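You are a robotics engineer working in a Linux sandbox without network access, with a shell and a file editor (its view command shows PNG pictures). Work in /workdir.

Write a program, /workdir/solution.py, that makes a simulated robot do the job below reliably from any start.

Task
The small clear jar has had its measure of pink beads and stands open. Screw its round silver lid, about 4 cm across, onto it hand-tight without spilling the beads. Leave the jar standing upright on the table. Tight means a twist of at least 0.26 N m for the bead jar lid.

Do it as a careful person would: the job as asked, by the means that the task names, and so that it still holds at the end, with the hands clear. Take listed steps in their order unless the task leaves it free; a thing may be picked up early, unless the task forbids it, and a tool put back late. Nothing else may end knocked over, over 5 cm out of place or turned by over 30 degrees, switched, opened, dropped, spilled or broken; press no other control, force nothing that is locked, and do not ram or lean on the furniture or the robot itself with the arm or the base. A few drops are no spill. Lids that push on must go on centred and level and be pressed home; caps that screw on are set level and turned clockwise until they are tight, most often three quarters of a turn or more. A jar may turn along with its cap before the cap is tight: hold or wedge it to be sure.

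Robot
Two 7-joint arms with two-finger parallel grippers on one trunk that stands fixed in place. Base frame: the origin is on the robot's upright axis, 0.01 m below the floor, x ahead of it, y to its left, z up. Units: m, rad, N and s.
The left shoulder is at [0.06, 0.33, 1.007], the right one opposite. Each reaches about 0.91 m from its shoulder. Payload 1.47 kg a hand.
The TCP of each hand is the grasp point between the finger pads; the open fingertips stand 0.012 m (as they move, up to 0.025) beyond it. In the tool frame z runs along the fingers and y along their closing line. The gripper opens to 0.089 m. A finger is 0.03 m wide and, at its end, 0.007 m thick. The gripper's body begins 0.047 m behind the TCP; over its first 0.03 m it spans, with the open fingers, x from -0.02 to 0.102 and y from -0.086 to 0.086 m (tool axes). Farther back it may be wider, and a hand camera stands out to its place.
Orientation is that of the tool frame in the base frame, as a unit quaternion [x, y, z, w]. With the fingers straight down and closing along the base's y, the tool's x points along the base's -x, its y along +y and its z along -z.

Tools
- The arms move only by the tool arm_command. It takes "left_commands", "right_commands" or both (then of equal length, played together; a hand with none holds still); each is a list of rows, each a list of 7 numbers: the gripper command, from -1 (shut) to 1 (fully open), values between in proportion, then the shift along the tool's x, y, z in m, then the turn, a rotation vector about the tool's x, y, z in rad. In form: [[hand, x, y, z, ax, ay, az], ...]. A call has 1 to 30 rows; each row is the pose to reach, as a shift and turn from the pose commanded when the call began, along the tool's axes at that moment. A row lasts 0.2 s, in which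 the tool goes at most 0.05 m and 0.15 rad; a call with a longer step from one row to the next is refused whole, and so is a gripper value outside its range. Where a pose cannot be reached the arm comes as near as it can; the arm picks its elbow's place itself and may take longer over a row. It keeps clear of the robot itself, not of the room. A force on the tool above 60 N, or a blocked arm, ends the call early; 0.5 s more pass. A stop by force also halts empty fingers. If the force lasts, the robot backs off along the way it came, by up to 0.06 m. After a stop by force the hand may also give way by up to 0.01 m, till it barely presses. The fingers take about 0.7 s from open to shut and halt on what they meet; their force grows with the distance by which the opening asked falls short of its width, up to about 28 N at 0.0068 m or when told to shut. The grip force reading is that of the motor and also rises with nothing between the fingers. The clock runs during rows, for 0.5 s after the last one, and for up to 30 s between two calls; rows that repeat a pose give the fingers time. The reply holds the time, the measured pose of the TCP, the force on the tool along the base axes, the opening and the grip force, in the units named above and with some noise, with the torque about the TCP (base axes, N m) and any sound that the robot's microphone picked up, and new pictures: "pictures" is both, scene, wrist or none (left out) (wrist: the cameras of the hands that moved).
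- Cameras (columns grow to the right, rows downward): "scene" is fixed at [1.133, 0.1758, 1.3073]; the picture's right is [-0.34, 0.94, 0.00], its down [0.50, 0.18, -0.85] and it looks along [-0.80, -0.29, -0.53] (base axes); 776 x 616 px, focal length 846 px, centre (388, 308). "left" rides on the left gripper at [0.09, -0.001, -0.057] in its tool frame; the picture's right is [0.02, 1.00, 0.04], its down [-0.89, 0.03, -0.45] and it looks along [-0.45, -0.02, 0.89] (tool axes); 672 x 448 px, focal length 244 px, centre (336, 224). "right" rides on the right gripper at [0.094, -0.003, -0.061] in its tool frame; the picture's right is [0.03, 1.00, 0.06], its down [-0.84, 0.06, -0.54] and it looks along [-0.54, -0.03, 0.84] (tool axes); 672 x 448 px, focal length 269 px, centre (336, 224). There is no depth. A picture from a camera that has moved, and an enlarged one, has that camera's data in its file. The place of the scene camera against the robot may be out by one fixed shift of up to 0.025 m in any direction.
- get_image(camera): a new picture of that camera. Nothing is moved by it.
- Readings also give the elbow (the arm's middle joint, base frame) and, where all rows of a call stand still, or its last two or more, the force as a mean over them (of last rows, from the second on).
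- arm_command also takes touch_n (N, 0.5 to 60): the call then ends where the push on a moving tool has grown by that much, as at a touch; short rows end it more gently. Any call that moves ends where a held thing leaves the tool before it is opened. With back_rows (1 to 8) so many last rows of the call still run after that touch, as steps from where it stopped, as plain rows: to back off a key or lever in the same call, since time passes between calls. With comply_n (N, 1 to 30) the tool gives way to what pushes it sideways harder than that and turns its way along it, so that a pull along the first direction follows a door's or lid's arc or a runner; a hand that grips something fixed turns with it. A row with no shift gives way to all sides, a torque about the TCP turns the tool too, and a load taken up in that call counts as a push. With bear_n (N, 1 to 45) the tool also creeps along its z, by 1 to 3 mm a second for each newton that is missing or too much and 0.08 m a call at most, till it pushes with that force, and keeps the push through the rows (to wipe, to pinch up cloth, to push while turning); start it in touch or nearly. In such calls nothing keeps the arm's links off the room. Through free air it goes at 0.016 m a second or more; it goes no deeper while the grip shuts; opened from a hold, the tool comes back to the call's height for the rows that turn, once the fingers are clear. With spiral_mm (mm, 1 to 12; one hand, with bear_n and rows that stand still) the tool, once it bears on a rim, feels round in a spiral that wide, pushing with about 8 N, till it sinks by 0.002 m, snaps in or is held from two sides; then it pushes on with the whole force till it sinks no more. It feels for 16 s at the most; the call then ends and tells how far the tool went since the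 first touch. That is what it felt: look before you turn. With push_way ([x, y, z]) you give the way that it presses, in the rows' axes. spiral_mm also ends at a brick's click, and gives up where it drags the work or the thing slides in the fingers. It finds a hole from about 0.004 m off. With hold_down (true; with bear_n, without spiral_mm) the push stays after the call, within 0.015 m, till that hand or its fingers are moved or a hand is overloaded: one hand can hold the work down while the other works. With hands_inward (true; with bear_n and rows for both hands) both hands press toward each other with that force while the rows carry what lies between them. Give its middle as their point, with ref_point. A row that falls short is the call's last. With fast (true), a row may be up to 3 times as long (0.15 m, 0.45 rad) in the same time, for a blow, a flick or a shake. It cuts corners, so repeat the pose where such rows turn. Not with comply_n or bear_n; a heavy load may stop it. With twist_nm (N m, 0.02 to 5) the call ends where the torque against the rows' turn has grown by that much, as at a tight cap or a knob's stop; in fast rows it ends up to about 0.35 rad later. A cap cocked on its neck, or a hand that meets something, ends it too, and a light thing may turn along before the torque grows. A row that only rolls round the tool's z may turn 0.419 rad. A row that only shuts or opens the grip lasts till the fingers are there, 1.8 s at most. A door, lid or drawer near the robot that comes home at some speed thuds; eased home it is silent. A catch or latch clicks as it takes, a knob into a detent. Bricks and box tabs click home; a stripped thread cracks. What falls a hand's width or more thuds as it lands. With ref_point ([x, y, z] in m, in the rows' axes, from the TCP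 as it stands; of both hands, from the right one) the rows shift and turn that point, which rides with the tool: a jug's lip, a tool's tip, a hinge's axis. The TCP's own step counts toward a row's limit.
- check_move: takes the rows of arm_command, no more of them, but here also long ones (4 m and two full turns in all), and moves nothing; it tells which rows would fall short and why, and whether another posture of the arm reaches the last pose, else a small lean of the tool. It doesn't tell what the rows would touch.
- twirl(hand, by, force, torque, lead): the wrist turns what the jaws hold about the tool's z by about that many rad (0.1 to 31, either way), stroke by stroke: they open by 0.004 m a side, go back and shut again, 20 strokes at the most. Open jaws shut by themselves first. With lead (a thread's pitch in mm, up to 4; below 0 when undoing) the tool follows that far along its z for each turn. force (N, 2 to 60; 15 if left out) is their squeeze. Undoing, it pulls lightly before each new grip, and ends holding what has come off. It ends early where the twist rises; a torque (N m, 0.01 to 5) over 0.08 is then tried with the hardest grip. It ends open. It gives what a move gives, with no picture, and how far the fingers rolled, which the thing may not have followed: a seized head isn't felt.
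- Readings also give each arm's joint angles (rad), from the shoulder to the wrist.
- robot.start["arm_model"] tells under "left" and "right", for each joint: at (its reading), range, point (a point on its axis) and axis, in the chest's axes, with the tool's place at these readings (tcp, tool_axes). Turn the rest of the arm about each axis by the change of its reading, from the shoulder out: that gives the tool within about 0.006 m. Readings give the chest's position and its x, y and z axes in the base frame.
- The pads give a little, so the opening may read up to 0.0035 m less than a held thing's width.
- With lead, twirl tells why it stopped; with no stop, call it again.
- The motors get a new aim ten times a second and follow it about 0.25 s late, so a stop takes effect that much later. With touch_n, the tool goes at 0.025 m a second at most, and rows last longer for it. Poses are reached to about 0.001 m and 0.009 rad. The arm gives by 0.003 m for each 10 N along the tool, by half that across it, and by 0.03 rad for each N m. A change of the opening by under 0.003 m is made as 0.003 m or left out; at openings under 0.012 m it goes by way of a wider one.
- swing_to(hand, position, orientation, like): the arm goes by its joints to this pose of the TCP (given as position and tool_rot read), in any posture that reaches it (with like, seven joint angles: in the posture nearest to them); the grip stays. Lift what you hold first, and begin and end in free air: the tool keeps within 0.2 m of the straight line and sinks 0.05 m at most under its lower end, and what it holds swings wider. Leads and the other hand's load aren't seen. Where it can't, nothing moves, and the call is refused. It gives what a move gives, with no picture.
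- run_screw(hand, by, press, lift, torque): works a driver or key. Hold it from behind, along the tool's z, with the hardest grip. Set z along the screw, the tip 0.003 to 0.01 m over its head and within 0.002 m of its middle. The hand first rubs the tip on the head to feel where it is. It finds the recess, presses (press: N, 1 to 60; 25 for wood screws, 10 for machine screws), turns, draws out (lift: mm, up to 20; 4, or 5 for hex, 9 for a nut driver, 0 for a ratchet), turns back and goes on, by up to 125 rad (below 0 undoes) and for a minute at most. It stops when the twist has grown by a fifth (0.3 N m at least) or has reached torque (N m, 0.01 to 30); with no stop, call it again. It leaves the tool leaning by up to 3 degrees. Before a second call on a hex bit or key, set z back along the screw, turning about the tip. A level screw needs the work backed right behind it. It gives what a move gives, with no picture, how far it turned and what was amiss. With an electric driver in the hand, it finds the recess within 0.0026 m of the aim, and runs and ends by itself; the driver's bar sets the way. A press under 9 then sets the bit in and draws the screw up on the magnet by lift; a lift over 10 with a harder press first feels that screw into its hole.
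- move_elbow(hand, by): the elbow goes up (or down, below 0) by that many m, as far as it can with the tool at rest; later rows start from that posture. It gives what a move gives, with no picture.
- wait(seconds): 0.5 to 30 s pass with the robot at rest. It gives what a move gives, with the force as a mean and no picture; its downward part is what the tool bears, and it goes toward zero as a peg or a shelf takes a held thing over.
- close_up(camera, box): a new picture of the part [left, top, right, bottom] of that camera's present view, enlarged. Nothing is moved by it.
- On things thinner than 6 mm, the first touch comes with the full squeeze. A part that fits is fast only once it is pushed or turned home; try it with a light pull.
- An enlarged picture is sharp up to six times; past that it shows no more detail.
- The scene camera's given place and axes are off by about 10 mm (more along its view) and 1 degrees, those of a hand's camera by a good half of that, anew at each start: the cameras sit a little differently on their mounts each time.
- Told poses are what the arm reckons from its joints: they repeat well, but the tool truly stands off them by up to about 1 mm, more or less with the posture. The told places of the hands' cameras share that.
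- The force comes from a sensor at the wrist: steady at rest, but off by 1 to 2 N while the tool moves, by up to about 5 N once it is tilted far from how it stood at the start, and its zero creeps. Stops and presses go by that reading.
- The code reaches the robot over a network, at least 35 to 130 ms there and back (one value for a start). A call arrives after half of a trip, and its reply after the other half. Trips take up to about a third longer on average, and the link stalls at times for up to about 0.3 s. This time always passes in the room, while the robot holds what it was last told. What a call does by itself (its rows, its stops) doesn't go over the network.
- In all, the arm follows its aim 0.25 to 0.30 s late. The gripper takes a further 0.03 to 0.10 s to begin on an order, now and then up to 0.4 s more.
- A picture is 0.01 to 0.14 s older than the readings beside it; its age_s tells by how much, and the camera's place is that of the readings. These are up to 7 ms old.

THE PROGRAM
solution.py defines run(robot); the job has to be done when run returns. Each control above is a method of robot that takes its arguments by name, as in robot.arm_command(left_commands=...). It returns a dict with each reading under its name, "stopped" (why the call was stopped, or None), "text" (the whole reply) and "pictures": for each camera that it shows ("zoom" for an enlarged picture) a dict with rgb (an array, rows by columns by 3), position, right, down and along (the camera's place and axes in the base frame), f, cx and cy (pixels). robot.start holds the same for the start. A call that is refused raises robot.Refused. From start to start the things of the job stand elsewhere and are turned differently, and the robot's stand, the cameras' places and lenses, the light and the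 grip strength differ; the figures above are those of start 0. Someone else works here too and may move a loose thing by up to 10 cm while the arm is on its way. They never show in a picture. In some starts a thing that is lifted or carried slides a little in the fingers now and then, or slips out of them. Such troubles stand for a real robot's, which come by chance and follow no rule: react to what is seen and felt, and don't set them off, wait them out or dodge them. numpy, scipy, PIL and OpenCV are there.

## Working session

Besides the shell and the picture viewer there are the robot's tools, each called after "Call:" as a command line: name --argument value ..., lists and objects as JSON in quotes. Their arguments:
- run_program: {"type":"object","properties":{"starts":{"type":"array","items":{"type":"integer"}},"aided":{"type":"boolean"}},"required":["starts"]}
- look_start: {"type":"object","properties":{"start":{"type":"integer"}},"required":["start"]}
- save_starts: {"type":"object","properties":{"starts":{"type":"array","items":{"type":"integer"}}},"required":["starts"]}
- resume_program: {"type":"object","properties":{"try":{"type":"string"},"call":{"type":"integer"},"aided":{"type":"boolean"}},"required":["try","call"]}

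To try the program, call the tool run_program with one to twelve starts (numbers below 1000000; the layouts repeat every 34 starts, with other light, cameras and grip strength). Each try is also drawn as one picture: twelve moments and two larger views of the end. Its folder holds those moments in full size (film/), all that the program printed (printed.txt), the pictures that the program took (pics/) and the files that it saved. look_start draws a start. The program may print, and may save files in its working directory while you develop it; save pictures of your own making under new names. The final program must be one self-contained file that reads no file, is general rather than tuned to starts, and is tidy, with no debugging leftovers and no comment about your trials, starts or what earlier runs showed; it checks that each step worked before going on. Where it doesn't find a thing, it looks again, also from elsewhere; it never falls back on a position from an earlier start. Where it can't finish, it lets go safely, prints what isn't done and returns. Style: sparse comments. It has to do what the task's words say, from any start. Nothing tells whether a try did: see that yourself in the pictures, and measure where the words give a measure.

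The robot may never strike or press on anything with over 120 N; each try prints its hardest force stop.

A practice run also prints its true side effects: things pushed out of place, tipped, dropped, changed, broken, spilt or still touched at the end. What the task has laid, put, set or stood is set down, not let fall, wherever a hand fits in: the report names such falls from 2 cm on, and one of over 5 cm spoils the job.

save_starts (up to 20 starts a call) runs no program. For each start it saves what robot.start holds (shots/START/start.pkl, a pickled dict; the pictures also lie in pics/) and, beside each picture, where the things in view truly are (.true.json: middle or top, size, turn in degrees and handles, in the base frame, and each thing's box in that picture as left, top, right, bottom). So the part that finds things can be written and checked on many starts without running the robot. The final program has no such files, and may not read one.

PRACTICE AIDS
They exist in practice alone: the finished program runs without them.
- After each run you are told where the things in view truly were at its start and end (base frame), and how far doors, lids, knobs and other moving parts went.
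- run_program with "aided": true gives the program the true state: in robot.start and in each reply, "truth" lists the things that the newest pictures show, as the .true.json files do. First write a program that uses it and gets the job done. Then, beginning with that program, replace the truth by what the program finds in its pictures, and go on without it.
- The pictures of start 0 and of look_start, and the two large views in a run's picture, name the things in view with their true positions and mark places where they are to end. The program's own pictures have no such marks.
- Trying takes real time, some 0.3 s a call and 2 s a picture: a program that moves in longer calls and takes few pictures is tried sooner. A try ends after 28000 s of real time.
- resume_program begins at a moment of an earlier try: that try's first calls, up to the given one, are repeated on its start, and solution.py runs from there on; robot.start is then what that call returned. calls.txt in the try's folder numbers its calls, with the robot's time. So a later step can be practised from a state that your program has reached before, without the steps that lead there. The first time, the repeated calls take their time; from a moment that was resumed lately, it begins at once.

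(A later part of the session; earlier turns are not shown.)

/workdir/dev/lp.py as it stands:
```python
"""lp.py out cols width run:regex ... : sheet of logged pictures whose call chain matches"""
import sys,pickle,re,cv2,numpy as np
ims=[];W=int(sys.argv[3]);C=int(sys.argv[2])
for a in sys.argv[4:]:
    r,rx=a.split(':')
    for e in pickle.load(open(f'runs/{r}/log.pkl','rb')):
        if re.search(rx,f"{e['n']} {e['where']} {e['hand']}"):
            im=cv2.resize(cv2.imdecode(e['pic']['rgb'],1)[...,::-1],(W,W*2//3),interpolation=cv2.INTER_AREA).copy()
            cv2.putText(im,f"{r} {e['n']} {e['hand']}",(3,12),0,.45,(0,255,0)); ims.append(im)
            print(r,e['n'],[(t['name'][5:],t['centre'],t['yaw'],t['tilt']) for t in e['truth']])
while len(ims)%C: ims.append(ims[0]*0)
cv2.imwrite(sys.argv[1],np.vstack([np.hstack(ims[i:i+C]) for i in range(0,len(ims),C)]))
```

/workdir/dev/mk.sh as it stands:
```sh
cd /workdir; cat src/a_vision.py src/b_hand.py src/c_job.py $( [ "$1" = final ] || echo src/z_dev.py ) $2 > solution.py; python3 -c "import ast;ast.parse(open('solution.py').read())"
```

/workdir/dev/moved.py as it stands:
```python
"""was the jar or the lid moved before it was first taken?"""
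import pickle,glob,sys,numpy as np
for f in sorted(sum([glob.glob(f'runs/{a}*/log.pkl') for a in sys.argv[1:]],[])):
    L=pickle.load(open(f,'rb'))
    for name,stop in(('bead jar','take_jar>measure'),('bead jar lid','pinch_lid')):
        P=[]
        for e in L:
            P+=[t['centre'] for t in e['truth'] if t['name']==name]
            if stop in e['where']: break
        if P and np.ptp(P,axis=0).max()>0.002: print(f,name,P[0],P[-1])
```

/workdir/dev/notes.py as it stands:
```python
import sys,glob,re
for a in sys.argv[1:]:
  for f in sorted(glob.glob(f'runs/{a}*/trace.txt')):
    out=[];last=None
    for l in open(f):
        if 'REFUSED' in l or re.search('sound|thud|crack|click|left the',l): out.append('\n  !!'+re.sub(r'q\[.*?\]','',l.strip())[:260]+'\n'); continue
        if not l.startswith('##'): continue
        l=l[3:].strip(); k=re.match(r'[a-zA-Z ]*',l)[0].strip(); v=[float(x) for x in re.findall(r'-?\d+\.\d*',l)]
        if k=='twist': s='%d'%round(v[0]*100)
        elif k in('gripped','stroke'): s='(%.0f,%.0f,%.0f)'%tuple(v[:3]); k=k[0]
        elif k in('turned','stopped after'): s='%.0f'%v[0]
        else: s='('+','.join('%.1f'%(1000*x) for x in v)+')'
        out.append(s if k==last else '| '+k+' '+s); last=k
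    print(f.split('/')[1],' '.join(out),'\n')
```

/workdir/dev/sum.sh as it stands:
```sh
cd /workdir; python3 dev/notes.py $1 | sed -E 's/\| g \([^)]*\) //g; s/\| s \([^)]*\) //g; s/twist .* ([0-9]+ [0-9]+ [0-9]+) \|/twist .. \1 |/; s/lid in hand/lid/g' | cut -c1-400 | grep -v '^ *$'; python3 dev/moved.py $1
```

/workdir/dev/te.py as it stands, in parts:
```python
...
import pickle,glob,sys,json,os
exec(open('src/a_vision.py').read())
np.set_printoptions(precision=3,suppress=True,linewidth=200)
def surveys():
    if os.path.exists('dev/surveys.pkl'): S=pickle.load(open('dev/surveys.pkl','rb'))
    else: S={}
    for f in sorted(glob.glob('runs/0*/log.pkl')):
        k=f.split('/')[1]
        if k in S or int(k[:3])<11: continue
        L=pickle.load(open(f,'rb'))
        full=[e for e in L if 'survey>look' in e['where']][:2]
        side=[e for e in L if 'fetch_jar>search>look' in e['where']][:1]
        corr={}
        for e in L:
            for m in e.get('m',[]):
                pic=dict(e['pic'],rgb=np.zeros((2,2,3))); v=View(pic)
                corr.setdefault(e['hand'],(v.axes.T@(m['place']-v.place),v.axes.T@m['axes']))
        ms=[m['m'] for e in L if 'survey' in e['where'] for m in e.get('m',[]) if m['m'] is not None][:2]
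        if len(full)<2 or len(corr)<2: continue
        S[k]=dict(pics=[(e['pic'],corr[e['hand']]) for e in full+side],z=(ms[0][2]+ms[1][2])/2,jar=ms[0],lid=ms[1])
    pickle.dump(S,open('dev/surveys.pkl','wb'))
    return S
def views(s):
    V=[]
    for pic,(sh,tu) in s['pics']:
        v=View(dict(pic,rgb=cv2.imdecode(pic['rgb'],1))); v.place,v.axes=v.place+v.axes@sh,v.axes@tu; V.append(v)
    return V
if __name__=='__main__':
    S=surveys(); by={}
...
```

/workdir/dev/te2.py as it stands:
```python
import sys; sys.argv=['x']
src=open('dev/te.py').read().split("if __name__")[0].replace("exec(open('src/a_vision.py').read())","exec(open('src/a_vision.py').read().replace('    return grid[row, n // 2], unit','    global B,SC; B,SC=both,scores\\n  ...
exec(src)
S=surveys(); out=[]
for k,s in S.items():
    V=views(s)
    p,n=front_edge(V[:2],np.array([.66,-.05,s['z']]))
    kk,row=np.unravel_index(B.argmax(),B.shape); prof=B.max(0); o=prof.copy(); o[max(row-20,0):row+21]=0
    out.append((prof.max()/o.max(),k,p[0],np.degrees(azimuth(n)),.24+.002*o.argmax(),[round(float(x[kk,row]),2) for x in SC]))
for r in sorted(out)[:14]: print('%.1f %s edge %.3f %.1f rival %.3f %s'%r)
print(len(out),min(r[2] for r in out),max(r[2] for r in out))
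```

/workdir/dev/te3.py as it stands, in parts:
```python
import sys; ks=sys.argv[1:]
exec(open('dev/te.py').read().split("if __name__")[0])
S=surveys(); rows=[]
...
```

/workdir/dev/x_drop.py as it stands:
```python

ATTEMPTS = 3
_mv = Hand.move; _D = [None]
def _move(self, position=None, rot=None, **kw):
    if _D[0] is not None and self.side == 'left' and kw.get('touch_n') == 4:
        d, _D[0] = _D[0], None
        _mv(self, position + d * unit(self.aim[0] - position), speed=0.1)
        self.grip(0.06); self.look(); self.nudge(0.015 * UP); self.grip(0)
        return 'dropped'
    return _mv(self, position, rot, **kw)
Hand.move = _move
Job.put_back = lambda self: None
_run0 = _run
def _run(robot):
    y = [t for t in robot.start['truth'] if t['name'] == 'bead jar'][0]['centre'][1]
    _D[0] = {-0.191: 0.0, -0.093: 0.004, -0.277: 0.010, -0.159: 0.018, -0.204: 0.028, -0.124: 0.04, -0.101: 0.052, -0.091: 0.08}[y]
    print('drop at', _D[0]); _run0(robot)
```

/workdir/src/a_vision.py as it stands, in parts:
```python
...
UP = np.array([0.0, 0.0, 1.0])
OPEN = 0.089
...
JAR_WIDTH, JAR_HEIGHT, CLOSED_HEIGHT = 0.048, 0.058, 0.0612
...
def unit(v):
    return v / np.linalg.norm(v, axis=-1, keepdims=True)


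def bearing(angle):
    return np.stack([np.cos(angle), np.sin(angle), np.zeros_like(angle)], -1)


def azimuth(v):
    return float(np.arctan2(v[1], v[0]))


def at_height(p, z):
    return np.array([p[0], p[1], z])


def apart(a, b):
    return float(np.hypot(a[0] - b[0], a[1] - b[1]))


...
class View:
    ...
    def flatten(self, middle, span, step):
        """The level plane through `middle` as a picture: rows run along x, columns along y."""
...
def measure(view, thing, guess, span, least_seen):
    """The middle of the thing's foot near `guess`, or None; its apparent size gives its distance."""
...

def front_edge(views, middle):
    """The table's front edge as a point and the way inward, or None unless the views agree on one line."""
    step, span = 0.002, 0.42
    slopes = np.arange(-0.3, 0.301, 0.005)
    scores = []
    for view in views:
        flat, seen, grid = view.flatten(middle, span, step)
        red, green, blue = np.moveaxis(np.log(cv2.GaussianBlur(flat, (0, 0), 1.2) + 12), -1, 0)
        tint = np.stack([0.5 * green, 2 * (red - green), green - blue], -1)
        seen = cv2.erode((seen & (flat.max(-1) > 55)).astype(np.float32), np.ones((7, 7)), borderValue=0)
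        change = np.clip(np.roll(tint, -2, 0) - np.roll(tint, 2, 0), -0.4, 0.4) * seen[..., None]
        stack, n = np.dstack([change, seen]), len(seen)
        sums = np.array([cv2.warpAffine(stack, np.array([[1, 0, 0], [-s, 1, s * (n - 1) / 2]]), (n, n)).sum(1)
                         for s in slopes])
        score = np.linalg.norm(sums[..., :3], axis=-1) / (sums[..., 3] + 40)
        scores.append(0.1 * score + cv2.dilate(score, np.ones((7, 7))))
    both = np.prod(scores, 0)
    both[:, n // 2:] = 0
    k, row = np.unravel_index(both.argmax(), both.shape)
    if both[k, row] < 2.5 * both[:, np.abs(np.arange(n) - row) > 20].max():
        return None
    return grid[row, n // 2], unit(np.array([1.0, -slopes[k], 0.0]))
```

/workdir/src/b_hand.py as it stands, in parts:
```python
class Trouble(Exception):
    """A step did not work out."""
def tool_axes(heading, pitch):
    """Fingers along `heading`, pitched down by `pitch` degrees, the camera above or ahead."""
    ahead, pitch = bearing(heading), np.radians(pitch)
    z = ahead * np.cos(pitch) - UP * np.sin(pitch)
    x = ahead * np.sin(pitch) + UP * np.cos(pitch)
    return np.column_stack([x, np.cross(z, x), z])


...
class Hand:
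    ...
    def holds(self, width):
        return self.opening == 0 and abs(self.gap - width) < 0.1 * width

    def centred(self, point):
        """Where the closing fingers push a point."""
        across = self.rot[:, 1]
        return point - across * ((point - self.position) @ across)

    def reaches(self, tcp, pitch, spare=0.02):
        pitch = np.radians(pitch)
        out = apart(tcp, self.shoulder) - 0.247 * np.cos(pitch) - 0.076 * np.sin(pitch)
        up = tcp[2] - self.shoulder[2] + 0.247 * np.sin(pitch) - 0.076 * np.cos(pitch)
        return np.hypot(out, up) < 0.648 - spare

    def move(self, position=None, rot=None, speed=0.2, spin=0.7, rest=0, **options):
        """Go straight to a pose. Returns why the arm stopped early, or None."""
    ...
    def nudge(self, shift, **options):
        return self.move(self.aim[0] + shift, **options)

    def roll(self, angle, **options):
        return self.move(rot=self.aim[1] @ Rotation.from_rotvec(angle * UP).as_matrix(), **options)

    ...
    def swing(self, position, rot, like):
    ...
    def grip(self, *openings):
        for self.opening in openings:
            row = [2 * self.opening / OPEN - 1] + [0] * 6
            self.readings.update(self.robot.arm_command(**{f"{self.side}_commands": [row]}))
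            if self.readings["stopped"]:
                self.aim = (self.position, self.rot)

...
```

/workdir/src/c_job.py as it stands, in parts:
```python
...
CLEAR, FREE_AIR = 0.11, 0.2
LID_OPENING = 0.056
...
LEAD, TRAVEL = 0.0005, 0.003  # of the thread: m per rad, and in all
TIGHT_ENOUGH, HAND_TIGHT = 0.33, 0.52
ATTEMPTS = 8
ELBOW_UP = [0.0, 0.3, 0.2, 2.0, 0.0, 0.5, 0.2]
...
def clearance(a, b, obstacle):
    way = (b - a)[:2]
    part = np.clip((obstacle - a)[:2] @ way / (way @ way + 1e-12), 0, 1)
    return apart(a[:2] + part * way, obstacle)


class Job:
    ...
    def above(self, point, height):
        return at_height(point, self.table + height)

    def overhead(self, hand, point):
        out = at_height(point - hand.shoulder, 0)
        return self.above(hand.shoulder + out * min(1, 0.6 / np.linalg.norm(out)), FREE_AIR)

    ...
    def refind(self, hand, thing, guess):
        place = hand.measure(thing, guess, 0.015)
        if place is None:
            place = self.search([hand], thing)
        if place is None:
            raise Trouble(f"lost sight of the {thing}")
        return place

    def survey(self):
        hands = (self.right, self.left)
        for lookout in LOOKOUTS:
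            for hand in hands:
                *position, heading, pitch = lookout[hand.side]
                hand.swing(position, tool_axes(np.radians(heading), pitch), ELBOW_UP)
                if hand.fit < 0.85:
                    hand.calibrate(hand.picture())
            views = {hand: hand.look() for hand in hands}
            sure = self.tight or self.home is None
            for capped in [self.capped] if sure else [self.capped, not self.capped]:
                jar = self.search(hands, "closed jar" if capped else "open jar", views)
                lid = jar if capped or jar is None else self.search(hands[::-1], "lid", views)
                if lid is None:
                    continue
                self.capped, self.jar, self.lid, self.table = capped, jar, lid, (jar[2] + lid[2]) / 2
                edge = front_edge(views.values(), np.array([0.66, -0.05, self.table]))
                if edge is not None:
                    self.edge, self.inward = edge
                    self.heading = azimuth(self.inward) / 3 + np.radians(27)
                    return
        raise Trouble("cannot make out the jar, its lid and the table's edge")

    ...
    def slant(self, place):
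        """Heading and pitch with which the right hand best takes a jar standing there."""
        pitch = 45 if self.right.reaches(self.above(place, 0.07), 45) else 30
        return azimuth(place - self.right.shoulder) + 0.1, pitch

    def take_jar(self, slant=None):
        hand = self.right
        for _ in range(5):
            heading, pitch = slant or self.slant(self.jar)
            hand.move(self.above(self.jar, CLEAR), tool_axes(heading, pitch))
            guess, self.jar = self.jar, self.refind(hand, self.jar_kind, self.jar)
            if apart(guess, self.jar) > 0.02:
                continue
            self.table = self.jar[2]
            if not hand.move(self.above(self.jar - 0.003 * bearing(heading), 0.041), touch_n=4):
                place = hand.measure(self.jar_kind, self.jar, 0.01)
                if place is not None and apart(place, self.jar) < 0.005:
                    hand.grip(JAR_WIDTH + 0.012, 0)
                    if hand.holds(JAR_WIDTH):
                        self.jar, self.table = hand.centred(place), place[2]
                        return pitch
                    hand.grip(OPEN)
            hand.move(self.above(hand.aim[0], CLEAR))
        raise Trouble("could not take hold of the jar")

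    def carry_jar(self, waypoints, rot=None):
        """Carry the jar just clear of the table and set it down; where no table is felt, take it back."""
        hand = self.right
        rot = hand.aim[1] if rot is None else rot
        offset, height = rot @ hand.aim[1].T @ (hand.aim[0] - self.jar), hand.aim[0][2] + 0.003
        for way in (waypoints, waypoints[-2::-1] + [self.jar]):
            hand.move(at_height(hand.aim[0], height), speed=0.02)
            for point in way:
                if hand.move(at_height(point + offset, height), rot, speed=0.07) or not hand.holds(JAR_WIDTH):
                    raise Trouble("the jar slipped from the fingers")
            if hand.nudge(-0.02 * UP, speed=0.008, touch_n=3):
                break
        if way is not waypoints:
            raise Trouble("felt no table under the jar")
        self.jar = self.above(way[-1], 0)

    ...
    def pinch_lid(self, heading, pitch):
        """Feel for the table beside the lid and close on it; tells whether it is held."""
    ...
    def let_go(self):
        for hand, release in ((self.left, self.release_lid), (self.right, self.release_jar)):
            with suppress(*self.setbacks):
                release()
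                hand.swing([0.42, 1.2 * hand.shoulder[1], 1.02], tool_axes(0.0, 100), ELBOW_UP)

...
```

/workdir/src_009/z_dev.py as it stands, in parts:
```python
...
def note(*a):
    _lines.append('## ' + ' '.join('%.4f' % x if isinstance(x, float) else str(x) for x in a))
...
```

```bash
cd /workdir && cat > dev/end.py <<'E'
"""last logged truth: lid above jar (27 mm = tight)"""
import pickle,glob,sys,numpy as np
o=[]
for f in sorted(sum([glob.glob(f'runs/{a}*/log.pkl') for a in sys.argv[1:]],[])):
    for e in pickle.load(open(f,'rb'))[::-1]:
        T={t['name']:t for t in e['truth']}
        if len(T)==2:
            d=np.subtract(T['bead jar lid']['centre'],T['bead jar']['centre'])*1000
            o.append('%s:%.0f/%.0f'%(f.split('/')[1].split('start')[1],d[2],np.hypot(*d[:2]))); break
print(' '.join(o))
E
python3 dev/end.py 022 021 020; echo 'python3 dev/end.py $1' >> dev/sum.sh
cat > dev/x_stage.py <<'E'

# really put the lid and the jar up to 10 cm elsewhere first, then do the job
_rng = np.random.default_rng(); _wk = Job.work; _done = []
def _work(s):
    if not _done:
        _done.append(1); s.survey()
        ok = lambda p: 0.03 < (p - s.edge) @ s.inward < 0.27
        while True:
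            a = azimuth(s.lid - s.left.shoulder) + _rng.uniform(-1.9, 1.0)
            l = s.lid + 0.1 * bearing(a); j = s.jar + 0.1 * bearing(_rng.uniform(0, 6.283))
            if ok(l) and ok(j) and apart(l, j) > 0.05 and clearance(s.lid, l, j) > 0.075 and clearance(s.jar, j, s.lid) > 0.05: break
        print('staged jar', j, 'lid', l)
        s.left.swing([0.52, 0.42, 1.05], tool_axes(np.radians(-50), 30), ELBOW_UP)
        s.take_jar((s.slant(s.jar)[0], min(s.slant(s.jar)[1], s.slant(j)[1]))); s.carry_jar([j]); s.let_go()
        h = s.left; hd = azimuth(l - h.shoulder)
        pitch = next((p for p in (75, 60, 45) if h.reaches(s.above(l, 0.07), p) and h.reaches(s.above(s.lid, 0.07), p)), 30)
        h.swing(s.overhead(h, s.lid), tool_axes(hd, 70), ELBOW_UP); h.grip(LID_OPENING)
        h.move(s.above(s.lid, 0.1), tool_axes(hd, pitch)); s.lid = s.refind(h, 'lid', s.lid)
        if s.pinch_lid(hd, pitch):
            h.nudge(0.002 * UP); h.nudge(at_height(l - s.lid, 0), speed=0.08); h.nudge(-0.002 * UP); h.grip(LID_OPENING)
        else: print('staging failed')
        s.let_go(); note('staged')
    _wk(s)
Job.work = _work
E
sh dev/mk.sh dev dev/x_stage.py
```

```text
52:27/0 53:27/0 54:27/0 55:27/0 56:737/379 57:27/0 58:27/0 59:27/0 60:27/0 61:27/0 62:27/0 63:27/0 53:27/0 55:27/0 56:27/0 64:27/0 65:27/0 66:27/0 67:27/0 900001:27/0 900002:27/0 900003:27/0 900004:27/0 900005:27/0 68:27/0 70:27/0 73:27/0 75:27/0 77:27/0 80:27/0 87:27/0 88:27/0 89:27/0 99:27/0
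```

Call:
run_program --starts '[87,121,86,83,74,85,91,70,88,78]' --aided true

```text
start 87: the program ran to its end; ended at 256 s after 167 calls; force stops 0; side effects: none; picture: runs/023_start87/film.png
truly, at the start (base frame, m): bead jar middle [0.569, -0.388, 0.792], turned -87.0 degrees; bead jar lid middle [0.727, -0.063, 0.768], turned -95.0 degrees
truly, at the end (base frame, m): bead jar middle [0.589, -0.289, 0.792], turned -95.0 degrees; bead jar lid middle [0.589, -0.289, 0.819], turned 21.0 degrees
truly, parts that move: pink envelope flap turns from 180 (shut) to 10 (open) degrees: 172 at the start, 172 to 172 on the way, 172 at the end; striped card cover turns from 0 (shut) to 110 (open) degrees: 20.8 at the start, 20.8 to 20.8 on the way, 20.8 at the end; kraft greeting card cover turns from 0 (shut) to 110 (open) degrees: 50 at the start, 50 to 50 on the way, 50 at the end; blank kraft card cover turns from 0 (shut) to 110 (open) degrees: 23.2 at the start, 23.2 to 23.2 on the way, 23.2 at the end
staged jar [ 0.5884 -0.2884  0.763 ] lid [ 0.8213 -0.0263  0.7699]

start 121: the program ran to its end; ended at 292 s after 201 calls; force stops 0; side effects: none; picture: runs/023_start121/film.png
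truly, at the start (base frame, m): bead jar middle [0.569, -0.388, 0.792], turned -87.0 degrees; bead jar lid middle [0.727, -0.063, 0.768], turned -95.0 degrees
truly, at the end (base frame, m): bead jar middle [0.57, -0.386, 0.792], turned -95.0 degrees; bead jar lid middle [0.57, -0.386, 0.819], turned 11.0 degrees
truly, parts that move: pink envelope flap turns from 180 (shut) to 10 (open) degrees: 172 at the start, 172 to 172 on the way, 172 at the end; striped card cover turns from 0 (shut) to 110 (open) degrees: 20.8 at the start, 20.8 to 20.8 on the way, 20.8 at the end; kraft greeting card cover turns from 0 (shut) to 110 (open) degrees: 50 at the start, 50 to 50 on the way, 50 at the end; blank kraft card cover turns from 0 (shut) to 110 (open) degrees: 23.2 at the start, 23.2 to 23.2 on the way, 23.2 at the end
staged jar [ 0.6398 -0.4583  0.7628] lid [ 0.8232 -0.0393  0.7675]
Setback: could not take hold of the jar
Setback: could not take hold of the jar

start 86: the program ran to its end; ended at 264 s after 171 calls; force stops 0; side effects: none; picture: runs/023_start86/film.png
truly, at the start (base frame, m): bead jar middle [0.695, -0.195, 0.788], turned -42.0 degrees
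truly, at the end (base frame, m): bead jar middle [0.65, -0.284, 0.788], turned -47.0 degrees; bead jar lid middle [0.65, -0.284, 0.815], turned 32.0 degrees
truly, parts that move: pink envelope flap turns from 180 (shut) to 10 (open) degrees: 172 at the start, 172 to 172 on the way, 172 at the end; striped card cover turns from 0 (shut) to 110 (open) degrees: 20.8 at the start, 20.8 to 20.8 on the way, 20.8 at the end; kraft greeting card cover turns from 0 (shut) to 110 (open) degrees: 50 at the start, 50 to 50 on the way, 50 at the end
staged jar [ 0.6504 -0.2851  0.7586] lid [0.8235 0.0492 0.7629]

start 83: the program ran to its end; ended at 243 s after 167 calls; force stops 0; side effects: none; picture: runs/023_start83/film.png
truly, at the start (base frame, m): bead jar middle [0.757, -0.204, 0.781], turned -112.0 degrees; bead jar lid middle [0.719, 0.084, 0.758], turned -89.0 degrees
truly, at the end (base frame, m): bead jar middle [0.739, -0.102, 0.781], turned -113.0 degrees
truly, parts that move: striped card cover turns from 0 (shut) to 110 (open) degrees: 20.8 at the start, 20.8 to 20.8 on the way, 20.8 at the end; kraft greeting card cover turns from 0 (shut) to 110 (open) degrees: 50 at the start, 50 to 50 on the way, 50 at the end; pink envelope flap turns from 180 (shut) to 10 (open) degrees: 172 at the start, 172 to 172 on the way, 172 at the end
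staged jar [ 0.7411 -0.1035  0.7538] lid [ 0.7202 -0.0134  0.7535]

start 74: the program ran to its end; ended at 262 s after 184 calls; force stops 0; side effects: none; picture: runs/023_start74/film.png
truly, at the start (base frame, m): bead jar middle [0.71, -0.124, 0.797], turned -78.0 degrees; bead jar lid middle [0.7, -0.009, 0.773], turned -91.0 degrees
truly, at the end (base frame, m): bead jar middle [0.798, -0.17, 0.797], turned -89.0 degrees
truly, parts that move: blank kraft card cover turns from 0 (shut) to 110 (open) degrees: 23.4 at the start, 23.4 to 23.4 on the way, 23.4 at the end; striped card cover turns from 0 (shut) to 110 (open) degrees: 20.8 at the start, 20.8 to 20.8 on the way, 20.8 at the end; kraft greeting card cover turns from 0 (shut) to 110 (open) degrees: 50 at the start, 50 to 50 on the way, 50 at the end
staged jar [ 0.7994 -0.1706  0.7657] lid [ 0.7958 -0.0292  0.7705]

start 85: the program ran to its end; ended at 291 s after 208 calls; force stops 0; side effects: none; picture: runs/023_start85/film.png
truly, at the start (base frame, m): bead jar middle [0.712, -0.215, 0.798], turned 171.0 degrees; bead jar lid middle [0.642, -0.031, 0.774], turned -96.0 degrees
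truly, at the end (base frame, m): bead jar middle [0.724, -0.113, 0.798], turned 154.0 degrees
truly, parts that move: striped card cover turns from 0 (shut) to 110 (open) degrees: 20.8 at the start, 20.8 to 20.8 on the way, 20.8 at the end; blank kraft card cover turns from 0 (shut) to 110 (open) degrees: 23.2 at the start, 23.2 to 23.2 on the way, 23.2 at the end; kraft greeting card cover turns from 0 (shut) to 110 (open) degrees: 50 at the start, 50 to 50 on the way, 50 at the end
staged jar [ 0.7263 -0.116   0.77  ] lid [ 0.7405 -0.0103  0.7731]

start 91: the program ran to its end; ended at 273 s after 184 calls; force stops 0; side effects: none; picture: runs/023_start91/film.png
truly, at the start (base frame, m): bead jar middle [0.546, -0.354, 0.78], turned 124.0 degrees; bead jar lid middle [0.682, -0.035, 0.756], turned -96.0 degrees
truly, at the end (base frame, m): bead jar middle [0.586, -0.264, 0.78], turned 118.0 degrees; bead jar lid middle [0.586, -0.264, 0.807], turned 26.0 degrees
truly, parts that move: pink envelope flap turns from 180 (shut) to 10 (open) degrees: 172 at the start, 172 to 172 on the way, 172 at the end; striped card cover turns from 0 (shut) to 110 (open) degrees: 20.8 at the start, 20.8 to 20.8 on the way, 20.8 at the end; kraft greeting card cover turns from 0 (shut) to 110 (open) degrees: 50 at the start, 50 to 50 on the way, 50 at the end
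staged jar [ 0.5882 -0.2643  0.7534] lid [ 0.7799 -0.0509  0.7528]

start 70: the program ran to its end; ended at 250 s after 169 calls; force stops 0; side effects: none; picture: runs/023_start70/film.png
truly, at the start (base frame, m): bead jar middle [0.768, -0.332, 0.786], turned -96.0 degrees; bead jar lid middle [0.671, 0.021, 0.763], turned -92.0 degrees; yellow bloom sticker middle [0.928, -0.001, 0.782], turned -92.0 degrees; striped card cover middle [0.94, 0.01, 0.777], turned to 20.8 degrees (shut 0.0, open 110.0)
truly, at the end (base frame, m): bead jar middle [0.758, -0.229, 0.786], turned -94.0 degrees; bead jar lid middle [0.758, -0.229, 0.813], turned 47.0 degrees
truly, parts that move: striped card cover turns from 0 (shut) to 110 (open) degrees: 20.8 at the start, 20.8 to 20.8 on the way, 20.8 at the end; blank kraft card cover turns from 0 (shut) to 110 (open) degrees: 23.2 at the start, 23.2 to 23.2 on the way, 23.2 at the end; pink envelope flap turns from 180 (shut) to 10 (open) degrees: 172 at the start, 172 to 172 on the way, 172 at the end
staged jar [ 0.7588 -0.2295  0.7602] lid [ 0.7312 -0.0592  0.7607]

start 88: the program ran to its end; ended at 249 s after 169 calls; force stops 0; side effects: none; picture: runs/023_start88/film.png
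truly, at the start (base frame, m): bead jar middle [0.804, -0.078, 0.793], turned -60.0 degrees; bead jar lid middle [0.699, 0.105, 0.769], turned -85.0 degrees
truly, at the end (base frame, m): bead jar middle [0.709, -0.113, 0.793], turned -62.0 degrees
truly, parts that move: striped card cover turns from 0 (shut) to 110 (open) degrees: 20.8 at the start, 20.8 to 20.8 on the way, 20.8 at the end; blank kraft card cover turns from 0 (shut) to 110 (open) degrees: 23.2 at the start, 23.2 to 23.2 on the way, 23.2 at the end
staged jar [ 0.7096 -0.114   0.7644] lid [0.766  0.0341 0.7648]

start 78: the program ran to its end; ended at 216 s after 151 calls; force stops 0; side effects: none; picture: runs/023_start78/film.png
truly, at the start (base frame, m): bead jar middle [0.669, -0.247, 0.785], turned -148.0 degrees; bead jar lid middle [0.693, 0.037, 0.762], turned -92.0 degrees
truly, at the end (base frame, m): bead jar middle [0.669, -0.244, 0.785], turned -153.0 degrees; bead jar lid middle [0.669, -0.244, 0.812], turned 32.0 degrees
truly, parts that move: pink envelope flap turns from 180 (shut) to 10 (open) degrees: 172 at the start, 172 to 172 on the way, 172 at the end; striped card cover turns from 0 (shut) to 110 (open) degrees: 20.8 at the start, 20.8 to 20.8 on the way, 20.8 at the end; kraft greeting card cover turns from 0 (shut) to 110 (open) degrees: 50 at the start, 50 to 50 on the way, 50 at the end
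Setback: cannot make out the jar, its lid and the table's edge
```

```bash
cd /workdir && python3 dev/end.py 023; sed -n 8,24p runs/023_start121/trace.txt | sed -E 's/q\[[^]]*\]//; s/ jar lid.*//' | cut -c1-170; echo; head -75 runs/023_start78/trace.txt | grep -E 'measure [a-z]|swing' | sed -E 's/q\[[^]]*\]//; s/ jar lid.*//' | cut -c1-100; python3 dev/tm.py 023_start121 023_start78 | grep FAIL | cut -c1-150
```

```text
121:27/0 70:27/0 74:27/0 78:27/0 83:27/0 85:27/0 86:27/0 87:27/0 88:27/0 91:27/0
   measure lid [ 0.7264 -0.0656  0.76  ] -> [ 0.7256 -0.061   0.7675]
7 swing l t12.6 p[0.5199,0.4194,1.05] yaw-50.2 F[0.6,0.3,-0.3] Tz-0.09 g0.0887  
8 take_jar>move r t14.8 p[0.57,-0.3873,0.8745] yaw-0.6 F[-0.5,1.0,-0.3] Tz-0.1 g0.0887  
9 take_jar>refind>measure>look>picture right jar [0.569, -0.388, 0.792] yaw -87.0 tilt 0
   measure open jar [ 0.5695 -0.3872  0.7628] -> [ 0.5695 -0.3876  0.7625]
10 take_jar>move r t18.5 p[0.5665,-0.3868,0.8024] yaw-0.6 F[-0.3,1.0,-0.3] Tz-0.09 g0.0887  
11 take_jar>measure>look>picture right jar [0.569, -0.388, 0.792] yaw -87.0 tilt 0
   measure open jar [ 0.5695 -0.3876  0.7625] -> None
12 take_jar>move r t19.7 p[0.5666,-0.3872,0.8725] yaw-0.8 F[-0.2,1.2,-0.1] Tz-0.12 g0.0887  
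13 take_jar>move r t20.5 p[0.5691,-0.3874,0.8722] yaw-0.7 F[-0.3,1.0,-0.5] Tz-0.09 g0.0887  
14 take_jar>refind>measure>look>picture right jar [0.569, -0.388, 0.792] yaw -87.0 tilt 0
   measure open jar [ 0.5695 -0.3876  0.7625] -> [ 0.5696 -0.3877  0.7626]
15 take_jar>move r t24.1 p[0.5668,-0.3872,0.8029] yaw-0.7 F[-0.3,1.2,0.0] Tz-0.11 g0.0887  
16 take_jar>measure>look>picture right jar [0.569, -0.388, 0.792] yaw -87.0 tilt 0
   measure open jar [ 0.5696 -0.3877  0.7626] -> None
17 take_jar>move r t25.2 p[0.5664,-0.3869,0.8715] yaw-0.7 F[-0.2,1.0,-0.3] Tz-0.08 g0.0887  
18 take_jar>move r t26.0 p[0.5699,-0.3874,0.8718] yaw-0.7 F[-0.5,1.1,-0.1] Tz-0.11 g0.0887  

1 survey>swing r t5.2 p[0.5198,-0.22,1.0399] yaw-0.1 F[-0.5,-0.4,0.9] Tz0.06 g0.0887  
2 survey>swing l t9.5 p[0.6003,0.1398,1.0401] yaw0.2 F[-0.1,0.3,0.7] Tz-0.03 g0.0887  
   measure open jar [ 0.674 -0.248  0.76 ] -> [ 0.6685 -0.246   0.7565]
   measure lid [0.6924 0.0424 0.76  ] -> [0.693  0.0414 0.7569]
7 survey>swing r t13.2 p[0.5605,-0.3799,1.0597] yaw9.9 F[-0.2,-0.5,0.6] Tz0.06 g0.0887  
8 survey>swing l t15.2 p[0.4995,0.0002,1.0598] yaw-10.0 F[-0.2,0.6,0.8] Tz-0.06 g0.0887  
   measure open jar [ 0.668  -0.238   0.7567] -> [ 0.6685 -0.2463  0.7564]
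   measure lid [0.6944 0.0404 0.7567] -> [0.6915 0.0399 0.7628]
13 survey>swing r t19.8 p[0.68,-0.1214,1.0508] yaw4.9 F[0.0,-0.4,0.4] Tz0.05 g0.0887  
14 survey>swing l t21.7 p[0.5795,0.2601,1.0497] yaw0.0 F[0.1,0.5,0.7] Tz-0.05 g0.0887  
   measure open jar [ 0.674  -0.238   0.7596] -> [ 0.6691 -0.2461  0.7564]
   measure lid [0.6924 0.0464 0.7596] -> [0.6929 0.0443 0.7578]
20 let_go>swing l t26.5 p[0.4198,0.3961,1.0202] yaw0.0 F[-0.2,0.1,-0.3] Tz0.0 g0.0887  
22 let_go>swing r t30.6 p[0.4209,-0.3957,1.0198] yaw0.2 F[-0.1,-0.1,-0.1] Tz-0.02 g0.0887  
23 work>survey>swing r t33.4 p[0.5197,-0.22,1.0397] yaw-0.0 F[-0.3,-0.5,0.7] Tz0.06 g0.0887  
24 work>survey>swing l t35.7 p[0.6002,0.1401,1.0402] yaw0.1 F[0.2,0.3,0.5] Tz-0.02 g0.0887  
   measure open jar [ 0.674  -0.248   0.7571] -> [ 0.6687 -0.2461  0.7563]
   measure lid [0.6924 0.0424 0.7571] -> [0.693  0.0413 0.7567]
29 work>survey>swing r t39.4 p[0.5599,-0.3804,1.0597] yaw9.9 F[-0.2,-0.3,0.4] Tz0.04 g0.0887  
30 work>survey>swing l t40.9 p[0.4997,0.0011,1.0596] yaw-9.8 F[0.2,0.2,1.2] Tz-0.04 g0.0887  
   measure open jar [ 0.67   -0.238   0.7565] -> [ 0.6685 -0.2464  0.7564]
   measure lid [0.6944 0.0404 0.7565] -> [0.6914 0.0396 0.7628]
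35 work>survey>swing r t45.2 p[0.6798,-0.1211,1.05] yaw5.0 F[-0.1,-0.4,1.0] Tz0.06 g0.0887  
36 work>survey>swing l t47.8 p[0.5806,0.2595,1.0509] yaw-0.1 F[0.3,0.2,0.9] Tz-0.02 g0.0887  
   measure open jar [ 0.676  -0.238   0.7596] -> [ 0.6691 -0.246   0.7559]
   measure lid [0.6924 0.0464 0.7596] -> [0.693  0.0444 0.7578]
41 work>swing l t52.0 p[0.5204,0.4193,1.0498] yaw-49.9 F[-1.2,1.6,1.7] Tz-0.02 g0.0887  
   measure open jar [ 0.6691 -0.246   0.7559] -> [ 0.6697 -0.2467  0.7564]
   measure open jar [ 0.6697 -0.2467  0.7564] -> [ 0.67   -0.2468  0.7562]
   measure lid [0.6964 0.0424 0.7562] -> [0.6922 0.05   0.7646]
58 work>hold_jar>swing r t76.9 p[0.5793,-0.1089,0.9567] yaw26.7 F[-2.0,-2.6,1.3] Tz0.2 g0.0887  
FAIL runs/023_start121/log.pkl 11 open jar right [ 0.8  0.5 -7.7] share 0.49 rough 0.281 col 1.00
FAIL runs/023_start121/log.pkl 16 open jar right [ 0.8  0.8 -7.6] share 0.47 rough 0.303 col 1.00
FAIL runs/023_start121/log.pkl 21 open jar right [ 0.7  0.6 -7.7] share 0.48 rough 0.295 col 1.00
FAIL runs/023_start121/log.pkl 26 open jar right [ 0.8  0.6 -7.6] share 0.49 rough 0.308 col 1.00
FAIL runs/023_start121/log.pkl 31 open jar right [ 0.9  0.5 -7.1] share 0.46 rough 0.293 col 1.00
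FAIL runs/023_start121/log.pkl 48 open jar right [ 0.7  0.4 -7.7] share 0.47 rough 0.305 col 1.00
FAIL runs/023_start121/log.pkl 53 open jar right [ 0.8  0.5 -7.4] share 0.46 rough 0.305 col 1.00
FAIL runs/023_start121/log.pkl 58 open jar right [ 0.8  0.4 -7.6] share 0.47 rough 0.307 col 1.00
FAIL runs/023_start121/log.pkl 63 open jar right [ 0.9  0.7 -7.6] share 0.50 rough 0.308 col 1.00
FAIL runs/023_start121/log.pkl 68 open jar right [ 0.7  0.5 -7.7] share 0.45 rough 0.301 col 1.00
```

```bash
cd /workdir && python3 dev/lp.py dev/s.png 3 540 '023_start121:^(9|11) ' '022_start87:fetch_jar>take_jar>measure' '023_start78:^(3|4|9) ' >/dev/null; python3 dev/te2.py 2>&1 | head -5
```

```text
Traceback (most recent call last):
  File "/workdir/dev/te2.py", line 7, in <module>
    p,n=front_edge(V[:2],np.array([.66,-.05,s['z']]))
    ^^^
TypeError: cannot unpack non-iterable NoneType object
```

View /workdir/dev/s.png

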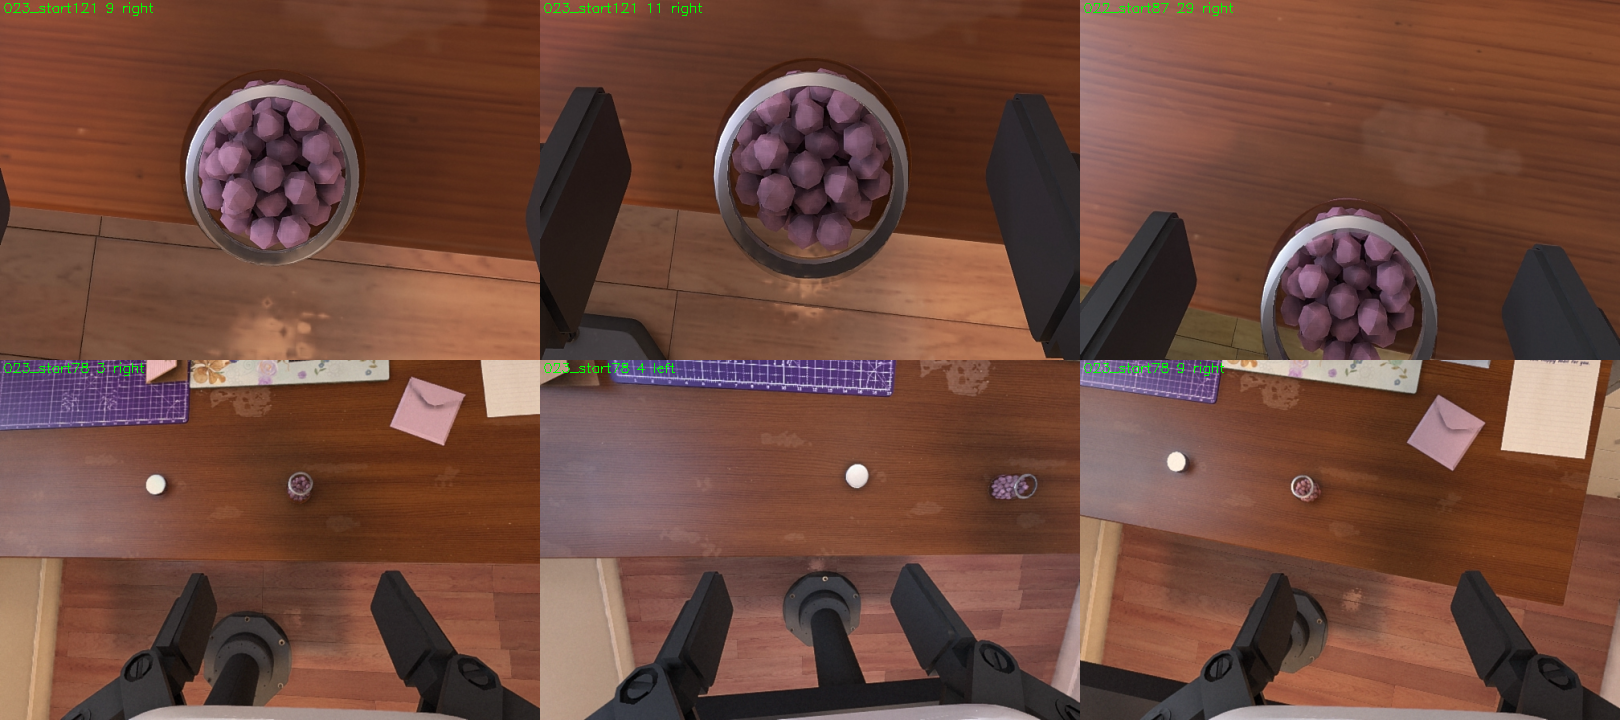

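```bash
cd /workdir && python3 - <<'E'
import re
s=open('dev/te.py').read()
s=s.replace("""ms=[m['m'] for e in L if 'survey' in e['where'] for m in e.get('m',[]) if m['m'] is not None][:2]""","""ms=[m['m'] for e in L if 'survey' in e['where'] for m in e.get('m',[]) if m['m'] is not None and abs(m['m'][2]-.76)<.03][:2]""")
open('dev/te.py','w').write(s)
E
rm dev/surveys.pkl
cat > dev/te2.py <<'E'
import sys; N=int(sys.argv[1]) if len(sys.argv)>1 else 12
src=open('dev/te.py').read().split("if __name__")[0].replace("exec(open('src/a_vision.py').read())","exec(open('src/a_vision.py').read().replace('    if both[k, row] <','    global B,SC; B,SC=both,scores\\n    if 0 and both[k, row] <'))")
exec(src)
S=surveys(); out=[]; done=set(); tiles=[]
for k,s in S.items():
    st=int(k.split('start')[1])
    if st in done: continue
    done.add(st); V=views(s)
    p,n=front_edge(V[:2],np.array([.66,-.05,s['z']]))
    kk,row=np.unravel_index(B.argmax(),B.shape); prof=B.max(0); o=prof.copy(); o[max(row-20,0):row+21]=0
    out.append((prof.max()/o.max(),k,p[0],np.degrees(azimuth(n)),p[0]+.002*(o.argmax()-row),[round(float(x[kk,row]),2) for x in SC]))
    tiles.append((out[-1][0],cv2.resize(V[0].rgb[150:400,380:].astype(np.uint8)[...,::-1],(100,86),interpolation=cv2.INTER_AREA)))
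for r in sorted(out)[:N]: print('%.1f %s edge %.3f %.1f rival %.3f %s'%r)
print(len(out),min(r[2] for r in out),max(r[2] for r in out))
T=[t for _,t in sorted(tiles,key=lambda t:t[0])]
while len(T)%14: T.append(T[0]*0)
cv2.imwrite('dev/s.png',np.vstack([np.hstack(T[i:i+14]) for i in range(0,len(T),14)]))
E
python3 dev/te2.py
```

```text
2.1 023_start78 edge 0.540 -0.9 rival 0.264 [0.19, 0.22]
3.4 021_start66 edge 0.488 -2.6 rival 0.252 [0.32, 0.39]
8.6 014_start17 edge 0.494 -6.0 rival 0.284 [0.17, 0.28]
9.0 015_start26 edge 0.518 0.9 rival 0.276 [0.29, 0.39]
9.0 021_start900005 edge 0.494 1.1 rival 0.272 [0.2, 0.34]
9.1 015_start25 edge 0.490 0.6 rival 0.268 [0.31, 0.43]
9.2 011_start20 edge 0.560 4.9 rival 0.266 [0.3, 0.39]
9.6 022_start77 edge 0.512 -6.0 rival 0.288 [0.19, 0.28]
11.5 023_start121 edge 0.578 -5.1 rival 0.310 [0.26, 0.31]
13.5 021_start65 edge 0.490 -4.3 rival 0.276 [0.26, 0.4]
14.2 012_start4 edge 0.522 -4.3 rival 0.262 [0.28, 0.41]
14.7 022_start68 edge 0.546 -2.0 rival 0.328 [0.32, 0.4]
72 0.48800000000000027 0.5800000000000003
```

View /workdir/dev/s.png

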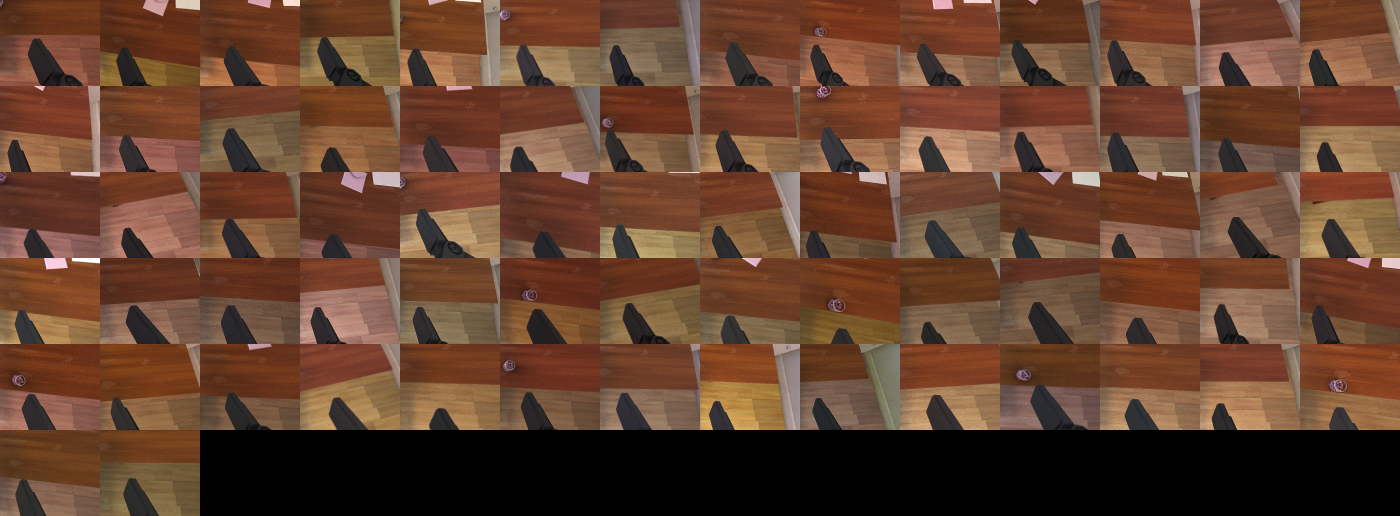

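```bash
cd /workdir && python3 - <<'E'
p='/workdir/src/a_vision.py'; s=open(p).read()
old=s[s.index('def front_edge'):]
new='''def front_edge(views, middle):
    """The table's edge near `middle` as a point and the way inward, or None unless the views agree on one line."""
    slopes = np.arange(-0.3, 0.301, 0.005)
    scores = []
    for view in views:
        flat, seen, grid = view.flatten(middle, 0.42, 0.002)
        red, green, blue = np.moveaxis(np.log(cv2.GaussianBlur(flat, (0, 0), 1.2) + 12), -1, 0)
        tint = np.stack([0.5 * green, 2 * (red - green), green - blue], -1)
        seen = cv2.erode((seen & (flat.max(-1) > 55)).astype(np.float32), np.ones((7, 7)), borderValue=0)
        change = np.clip(np.roll(tint, -2, 0) - np.roll(tint, 2, 0), -0.4, 0.4) * seen[..., None]
        stack, n = np.dstack([change, seen]), len(seen)
        sums = np.array([cv2.warpAffine(stack, np.array([[1, 0, 0], [-s, 1, s * (n - 1) / 2]]), (n, n)).sum(1)
                         for s in slopes])
        score = np.linalg.norm(sums[..., :3], axis=-1) / (sums[..., 3] + 40)
        scores.append(0.1 * score + cv2.dilate(score, np.ones((7, 7))))
    points = grid[:, n // 2]
    both = np.prod(scores, 0) * (np.abs(points[:, 0] - middle[0]) < 0.17)
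    k, row = np.unravel_index(both.argmax(), both.shape)
    if both[k, row] <= 2 * both[:, np.abs(points[:, 0] - points[row, 0]) > 0.04].max():
        return None
    return points[row], unit(np.array([1.0, -slopes[k], 0.0]))
'''
s=s.replace(old,new); open(p,'w').write(s)
p='/workdir/src/c_job.py'; s=open(p).read()
s=s.replace("np.array([0.66, -0.05, self.table])","np.array([0.53, -0.05, self.table])")
old=s[s.index("    def take_jar(self"):s.index("    def carry_jar(self")]
new='''    def take_jar(self, slant=None):
        hand = self.right
        for _ in range(5):
            heading, pitch = slant or self.slant(self.jar)
            hand.move(self.above(self.jar - 0.03 * bearing(heading), CLEAR), tool_axes(heading, pitch))
            guess, self.jar = self.jar, self.refind(hand, self.jar_kind, self.jar)
            if apart(guess, self.jar) > 0.01:
                continue
            self.table = self.jar[2]
            if not hand.move(self.above(self.jar - 0.003 * bearing(heading), 0.041), touch_n=4):
                place = hand.measure(self.jar_kind, self.jar, 0.01, least_seen=0.3)
                if place is not None and apart(place, self.jar) < 0.005:
                    hand.grip(JAR_WIDTH + 0.012, 0)
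                    if hand.holds(JAR_WIDTH):
                        self.jar = hand.centred(self.jar)
                        return pitch
                    hand.grip(OPEN)
            hand.move(self.above(hand.aim[0], CLEAR))
        raise Trouble("could not take hold of the jar")

'''
s=s.replace(old,new)
s=s.replace("TIGHT_ENOUGH, HAND_TIGHT = 0.33, 0.52","TIGHT_ENOUGH, HAND_TIGHT = 0.30, 0.52")
open(p,'w').write(s)
s=open('dev/te2.py').read()
s=s.replace("[.66,","[.53,").replace("p[0]+.002*","p[0]+.002*"); open('dev/te2.py','w').write(s)
E
python3 dev/te2.py 5; sh dev/mk.sh dev dev/x_drop.py
```

```text
13.4 022_start73 edge 0.572 3.7 rival 0.686 [0.19, 0.28]
14.8 023_start78 edge 0.540 -0.9 rival 0.668 [0.19, 0.22]
14.9 011_start21 edge 0.506 7.4 rival 0.686 [0.24, 0.25]
15.8 019_start45 edge 0.514 7.1 rival 0.626 [0.23, 0.3]
17.5 014_start24 edge 0.518 -3.7 rival 0.404 [0.22, 0.25]
72 0.4880000000000004 0.5800000000000005
```

Call:
run_program --starts '[26,27,28,24]' --aided true

```text
start 26: the program ran to its end; ended at 366 s after 256 calls; force stops 0; side effects: none; picture: runs/024_start26/film.png
truly, at the start (base frame, m): bead jar middle [0.638, -0.191, 0.798], turned -100.0 degrees; bead jar lid middle [0.666, 0.093, 0.774], turned -90.0 degrees
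truly, at the end (base frame, m): bead jar middle [0.571, -0.117, 0.798], turned -92.0 degrees; bead jar lid middle [0.571, -0.117, 0.825], turned 175.0 degrees; envelope middle [0.794, -0.443, 0.771], turned -131.0 degrees
truly, parts that move: striped card cover turns from 0 (shut) to 110 (open) degrees: 20.8 at the start, 20.8 to 20.8 on the way, 20.8 at the end; blank kraft card cover turns from 0 (shut) to 110 (open) degrees: 23.2 at the start, 23.2 to 23.2 on the way, 23.2 at the end; pink envelope flap turns from 180 (shut) to 10 (open) degrees: 172 at the start, 172 to 172 on the way, 172 at the end; kraft greeting card cover turns from 0 (shut) to 110 (open) degrees: 50 at the start, 50 to 50 on the way, 50 at the end
drop at 0.0
Setback: the lid slipped on its way
Setback: the lid slid in the fingers

start 27: the program ran to its end; ended at 254 s after 169 calls; force stops 0; side effects: none; picture: runs/024_start27/film.png
truly, at the start (base frame, m): bead jar middle [0.717, -0.093, 0.796], turned 106.0 degrees; bead jar lid middle [0.674, 0.029, 0.772], turned -89.0 degrees
truly, at the end (base frame, m): bead jar middle [0.584, -0.1, 0.796], turned 102.0 degrees; bead jar lid middle [0.584, -0.1, 0.823], turned 109.0 degrees
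truly, parts that move: striped card cover turns from 0 (shut) to 110 (open) degrees: 20.8 at the start, 20.8 to 20.8 on the way, 20.8 at the end; blank kraft card cover turns from 0 (shut) to 110 (open) degrees: 23.2 at the start, 23.2 to 23.2 on the way, 23.2 at the end; kraft greeting card cover turns from 0 (shut) to 110 (open) degrees: 50 at the start, 50 to 50 on the way, 50 at the end
drop at 0.004
Setback: the lid slipped on its way

start 28: the program ran to its end; ended at 676 s after 392 calls; force stops 0; side effects: none; picture: runs/024_start28/film.png
truly, at the start (base frame, m): bead jar middle [0.768, -0.101, 0.785], turned 113.0 degrees; bead jar lid middle [0.679, 0.013, 0.762], turned -92.0 degrees
truly, at the end (base frame, m): bead jar middle [0.581, -0.106, 0.785], turned 115.0 degrees
truly, parts that move: blank kraft card cover turns from 0 (shut) to 110 (open) degrees: 23.2 at the start, 23.2 to 23.2 on the way, 23.2 at the end; striped card cover turns from 0 (shut) to 110 (open) degrees: 20.8 at the start, 20.8 to 20.8 on the way, 20.8 at the end
drop at 0.052
Setback: the lid slipped on its way
Setback: the lid turns without coming tight
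Setback: the lid turns without coming tight
Not done: the lid is not screwed on tight

start 24: the program ran to its end; ended at 502 s after 302 calls; force stops 0; side effects: none; picture: runs/024_start24/film.png
truly, at the start (base frame, m): bead jar middle [0.718, -0.277, 0.794], turned 143.0 degrees; bead jar lid middle [0.671, 0.017, 0.77], turned -94.0 degrees
truly, at the end (base frame, m): bead jar middle [0.566, -0.12, 0.794], turned 158.0 degrees
truly, parts that move: striped card cover turns from 0 (shut) to 110 (open) degrees: 20.8 at the start, 20.8 to 20.8 on the way, 20.8 at the end; blank kraft card cover turns from 0 (shut) to 110 (open) degrees: 23.2 at the start, 23.2 to 23.2 on the way, 23.2 at the end; kraft greeting card cover turns from 0 (shut) to 110 (open) degrees: 50 at the start, 50 to 50 on the way, 50 at the end
drop at 0.01
Setback: the lid slipped on its way
Setback: the lid slid in the fingers
Setback: the lid turns without coming tight
Not done: the lid is not screwed on tight
```

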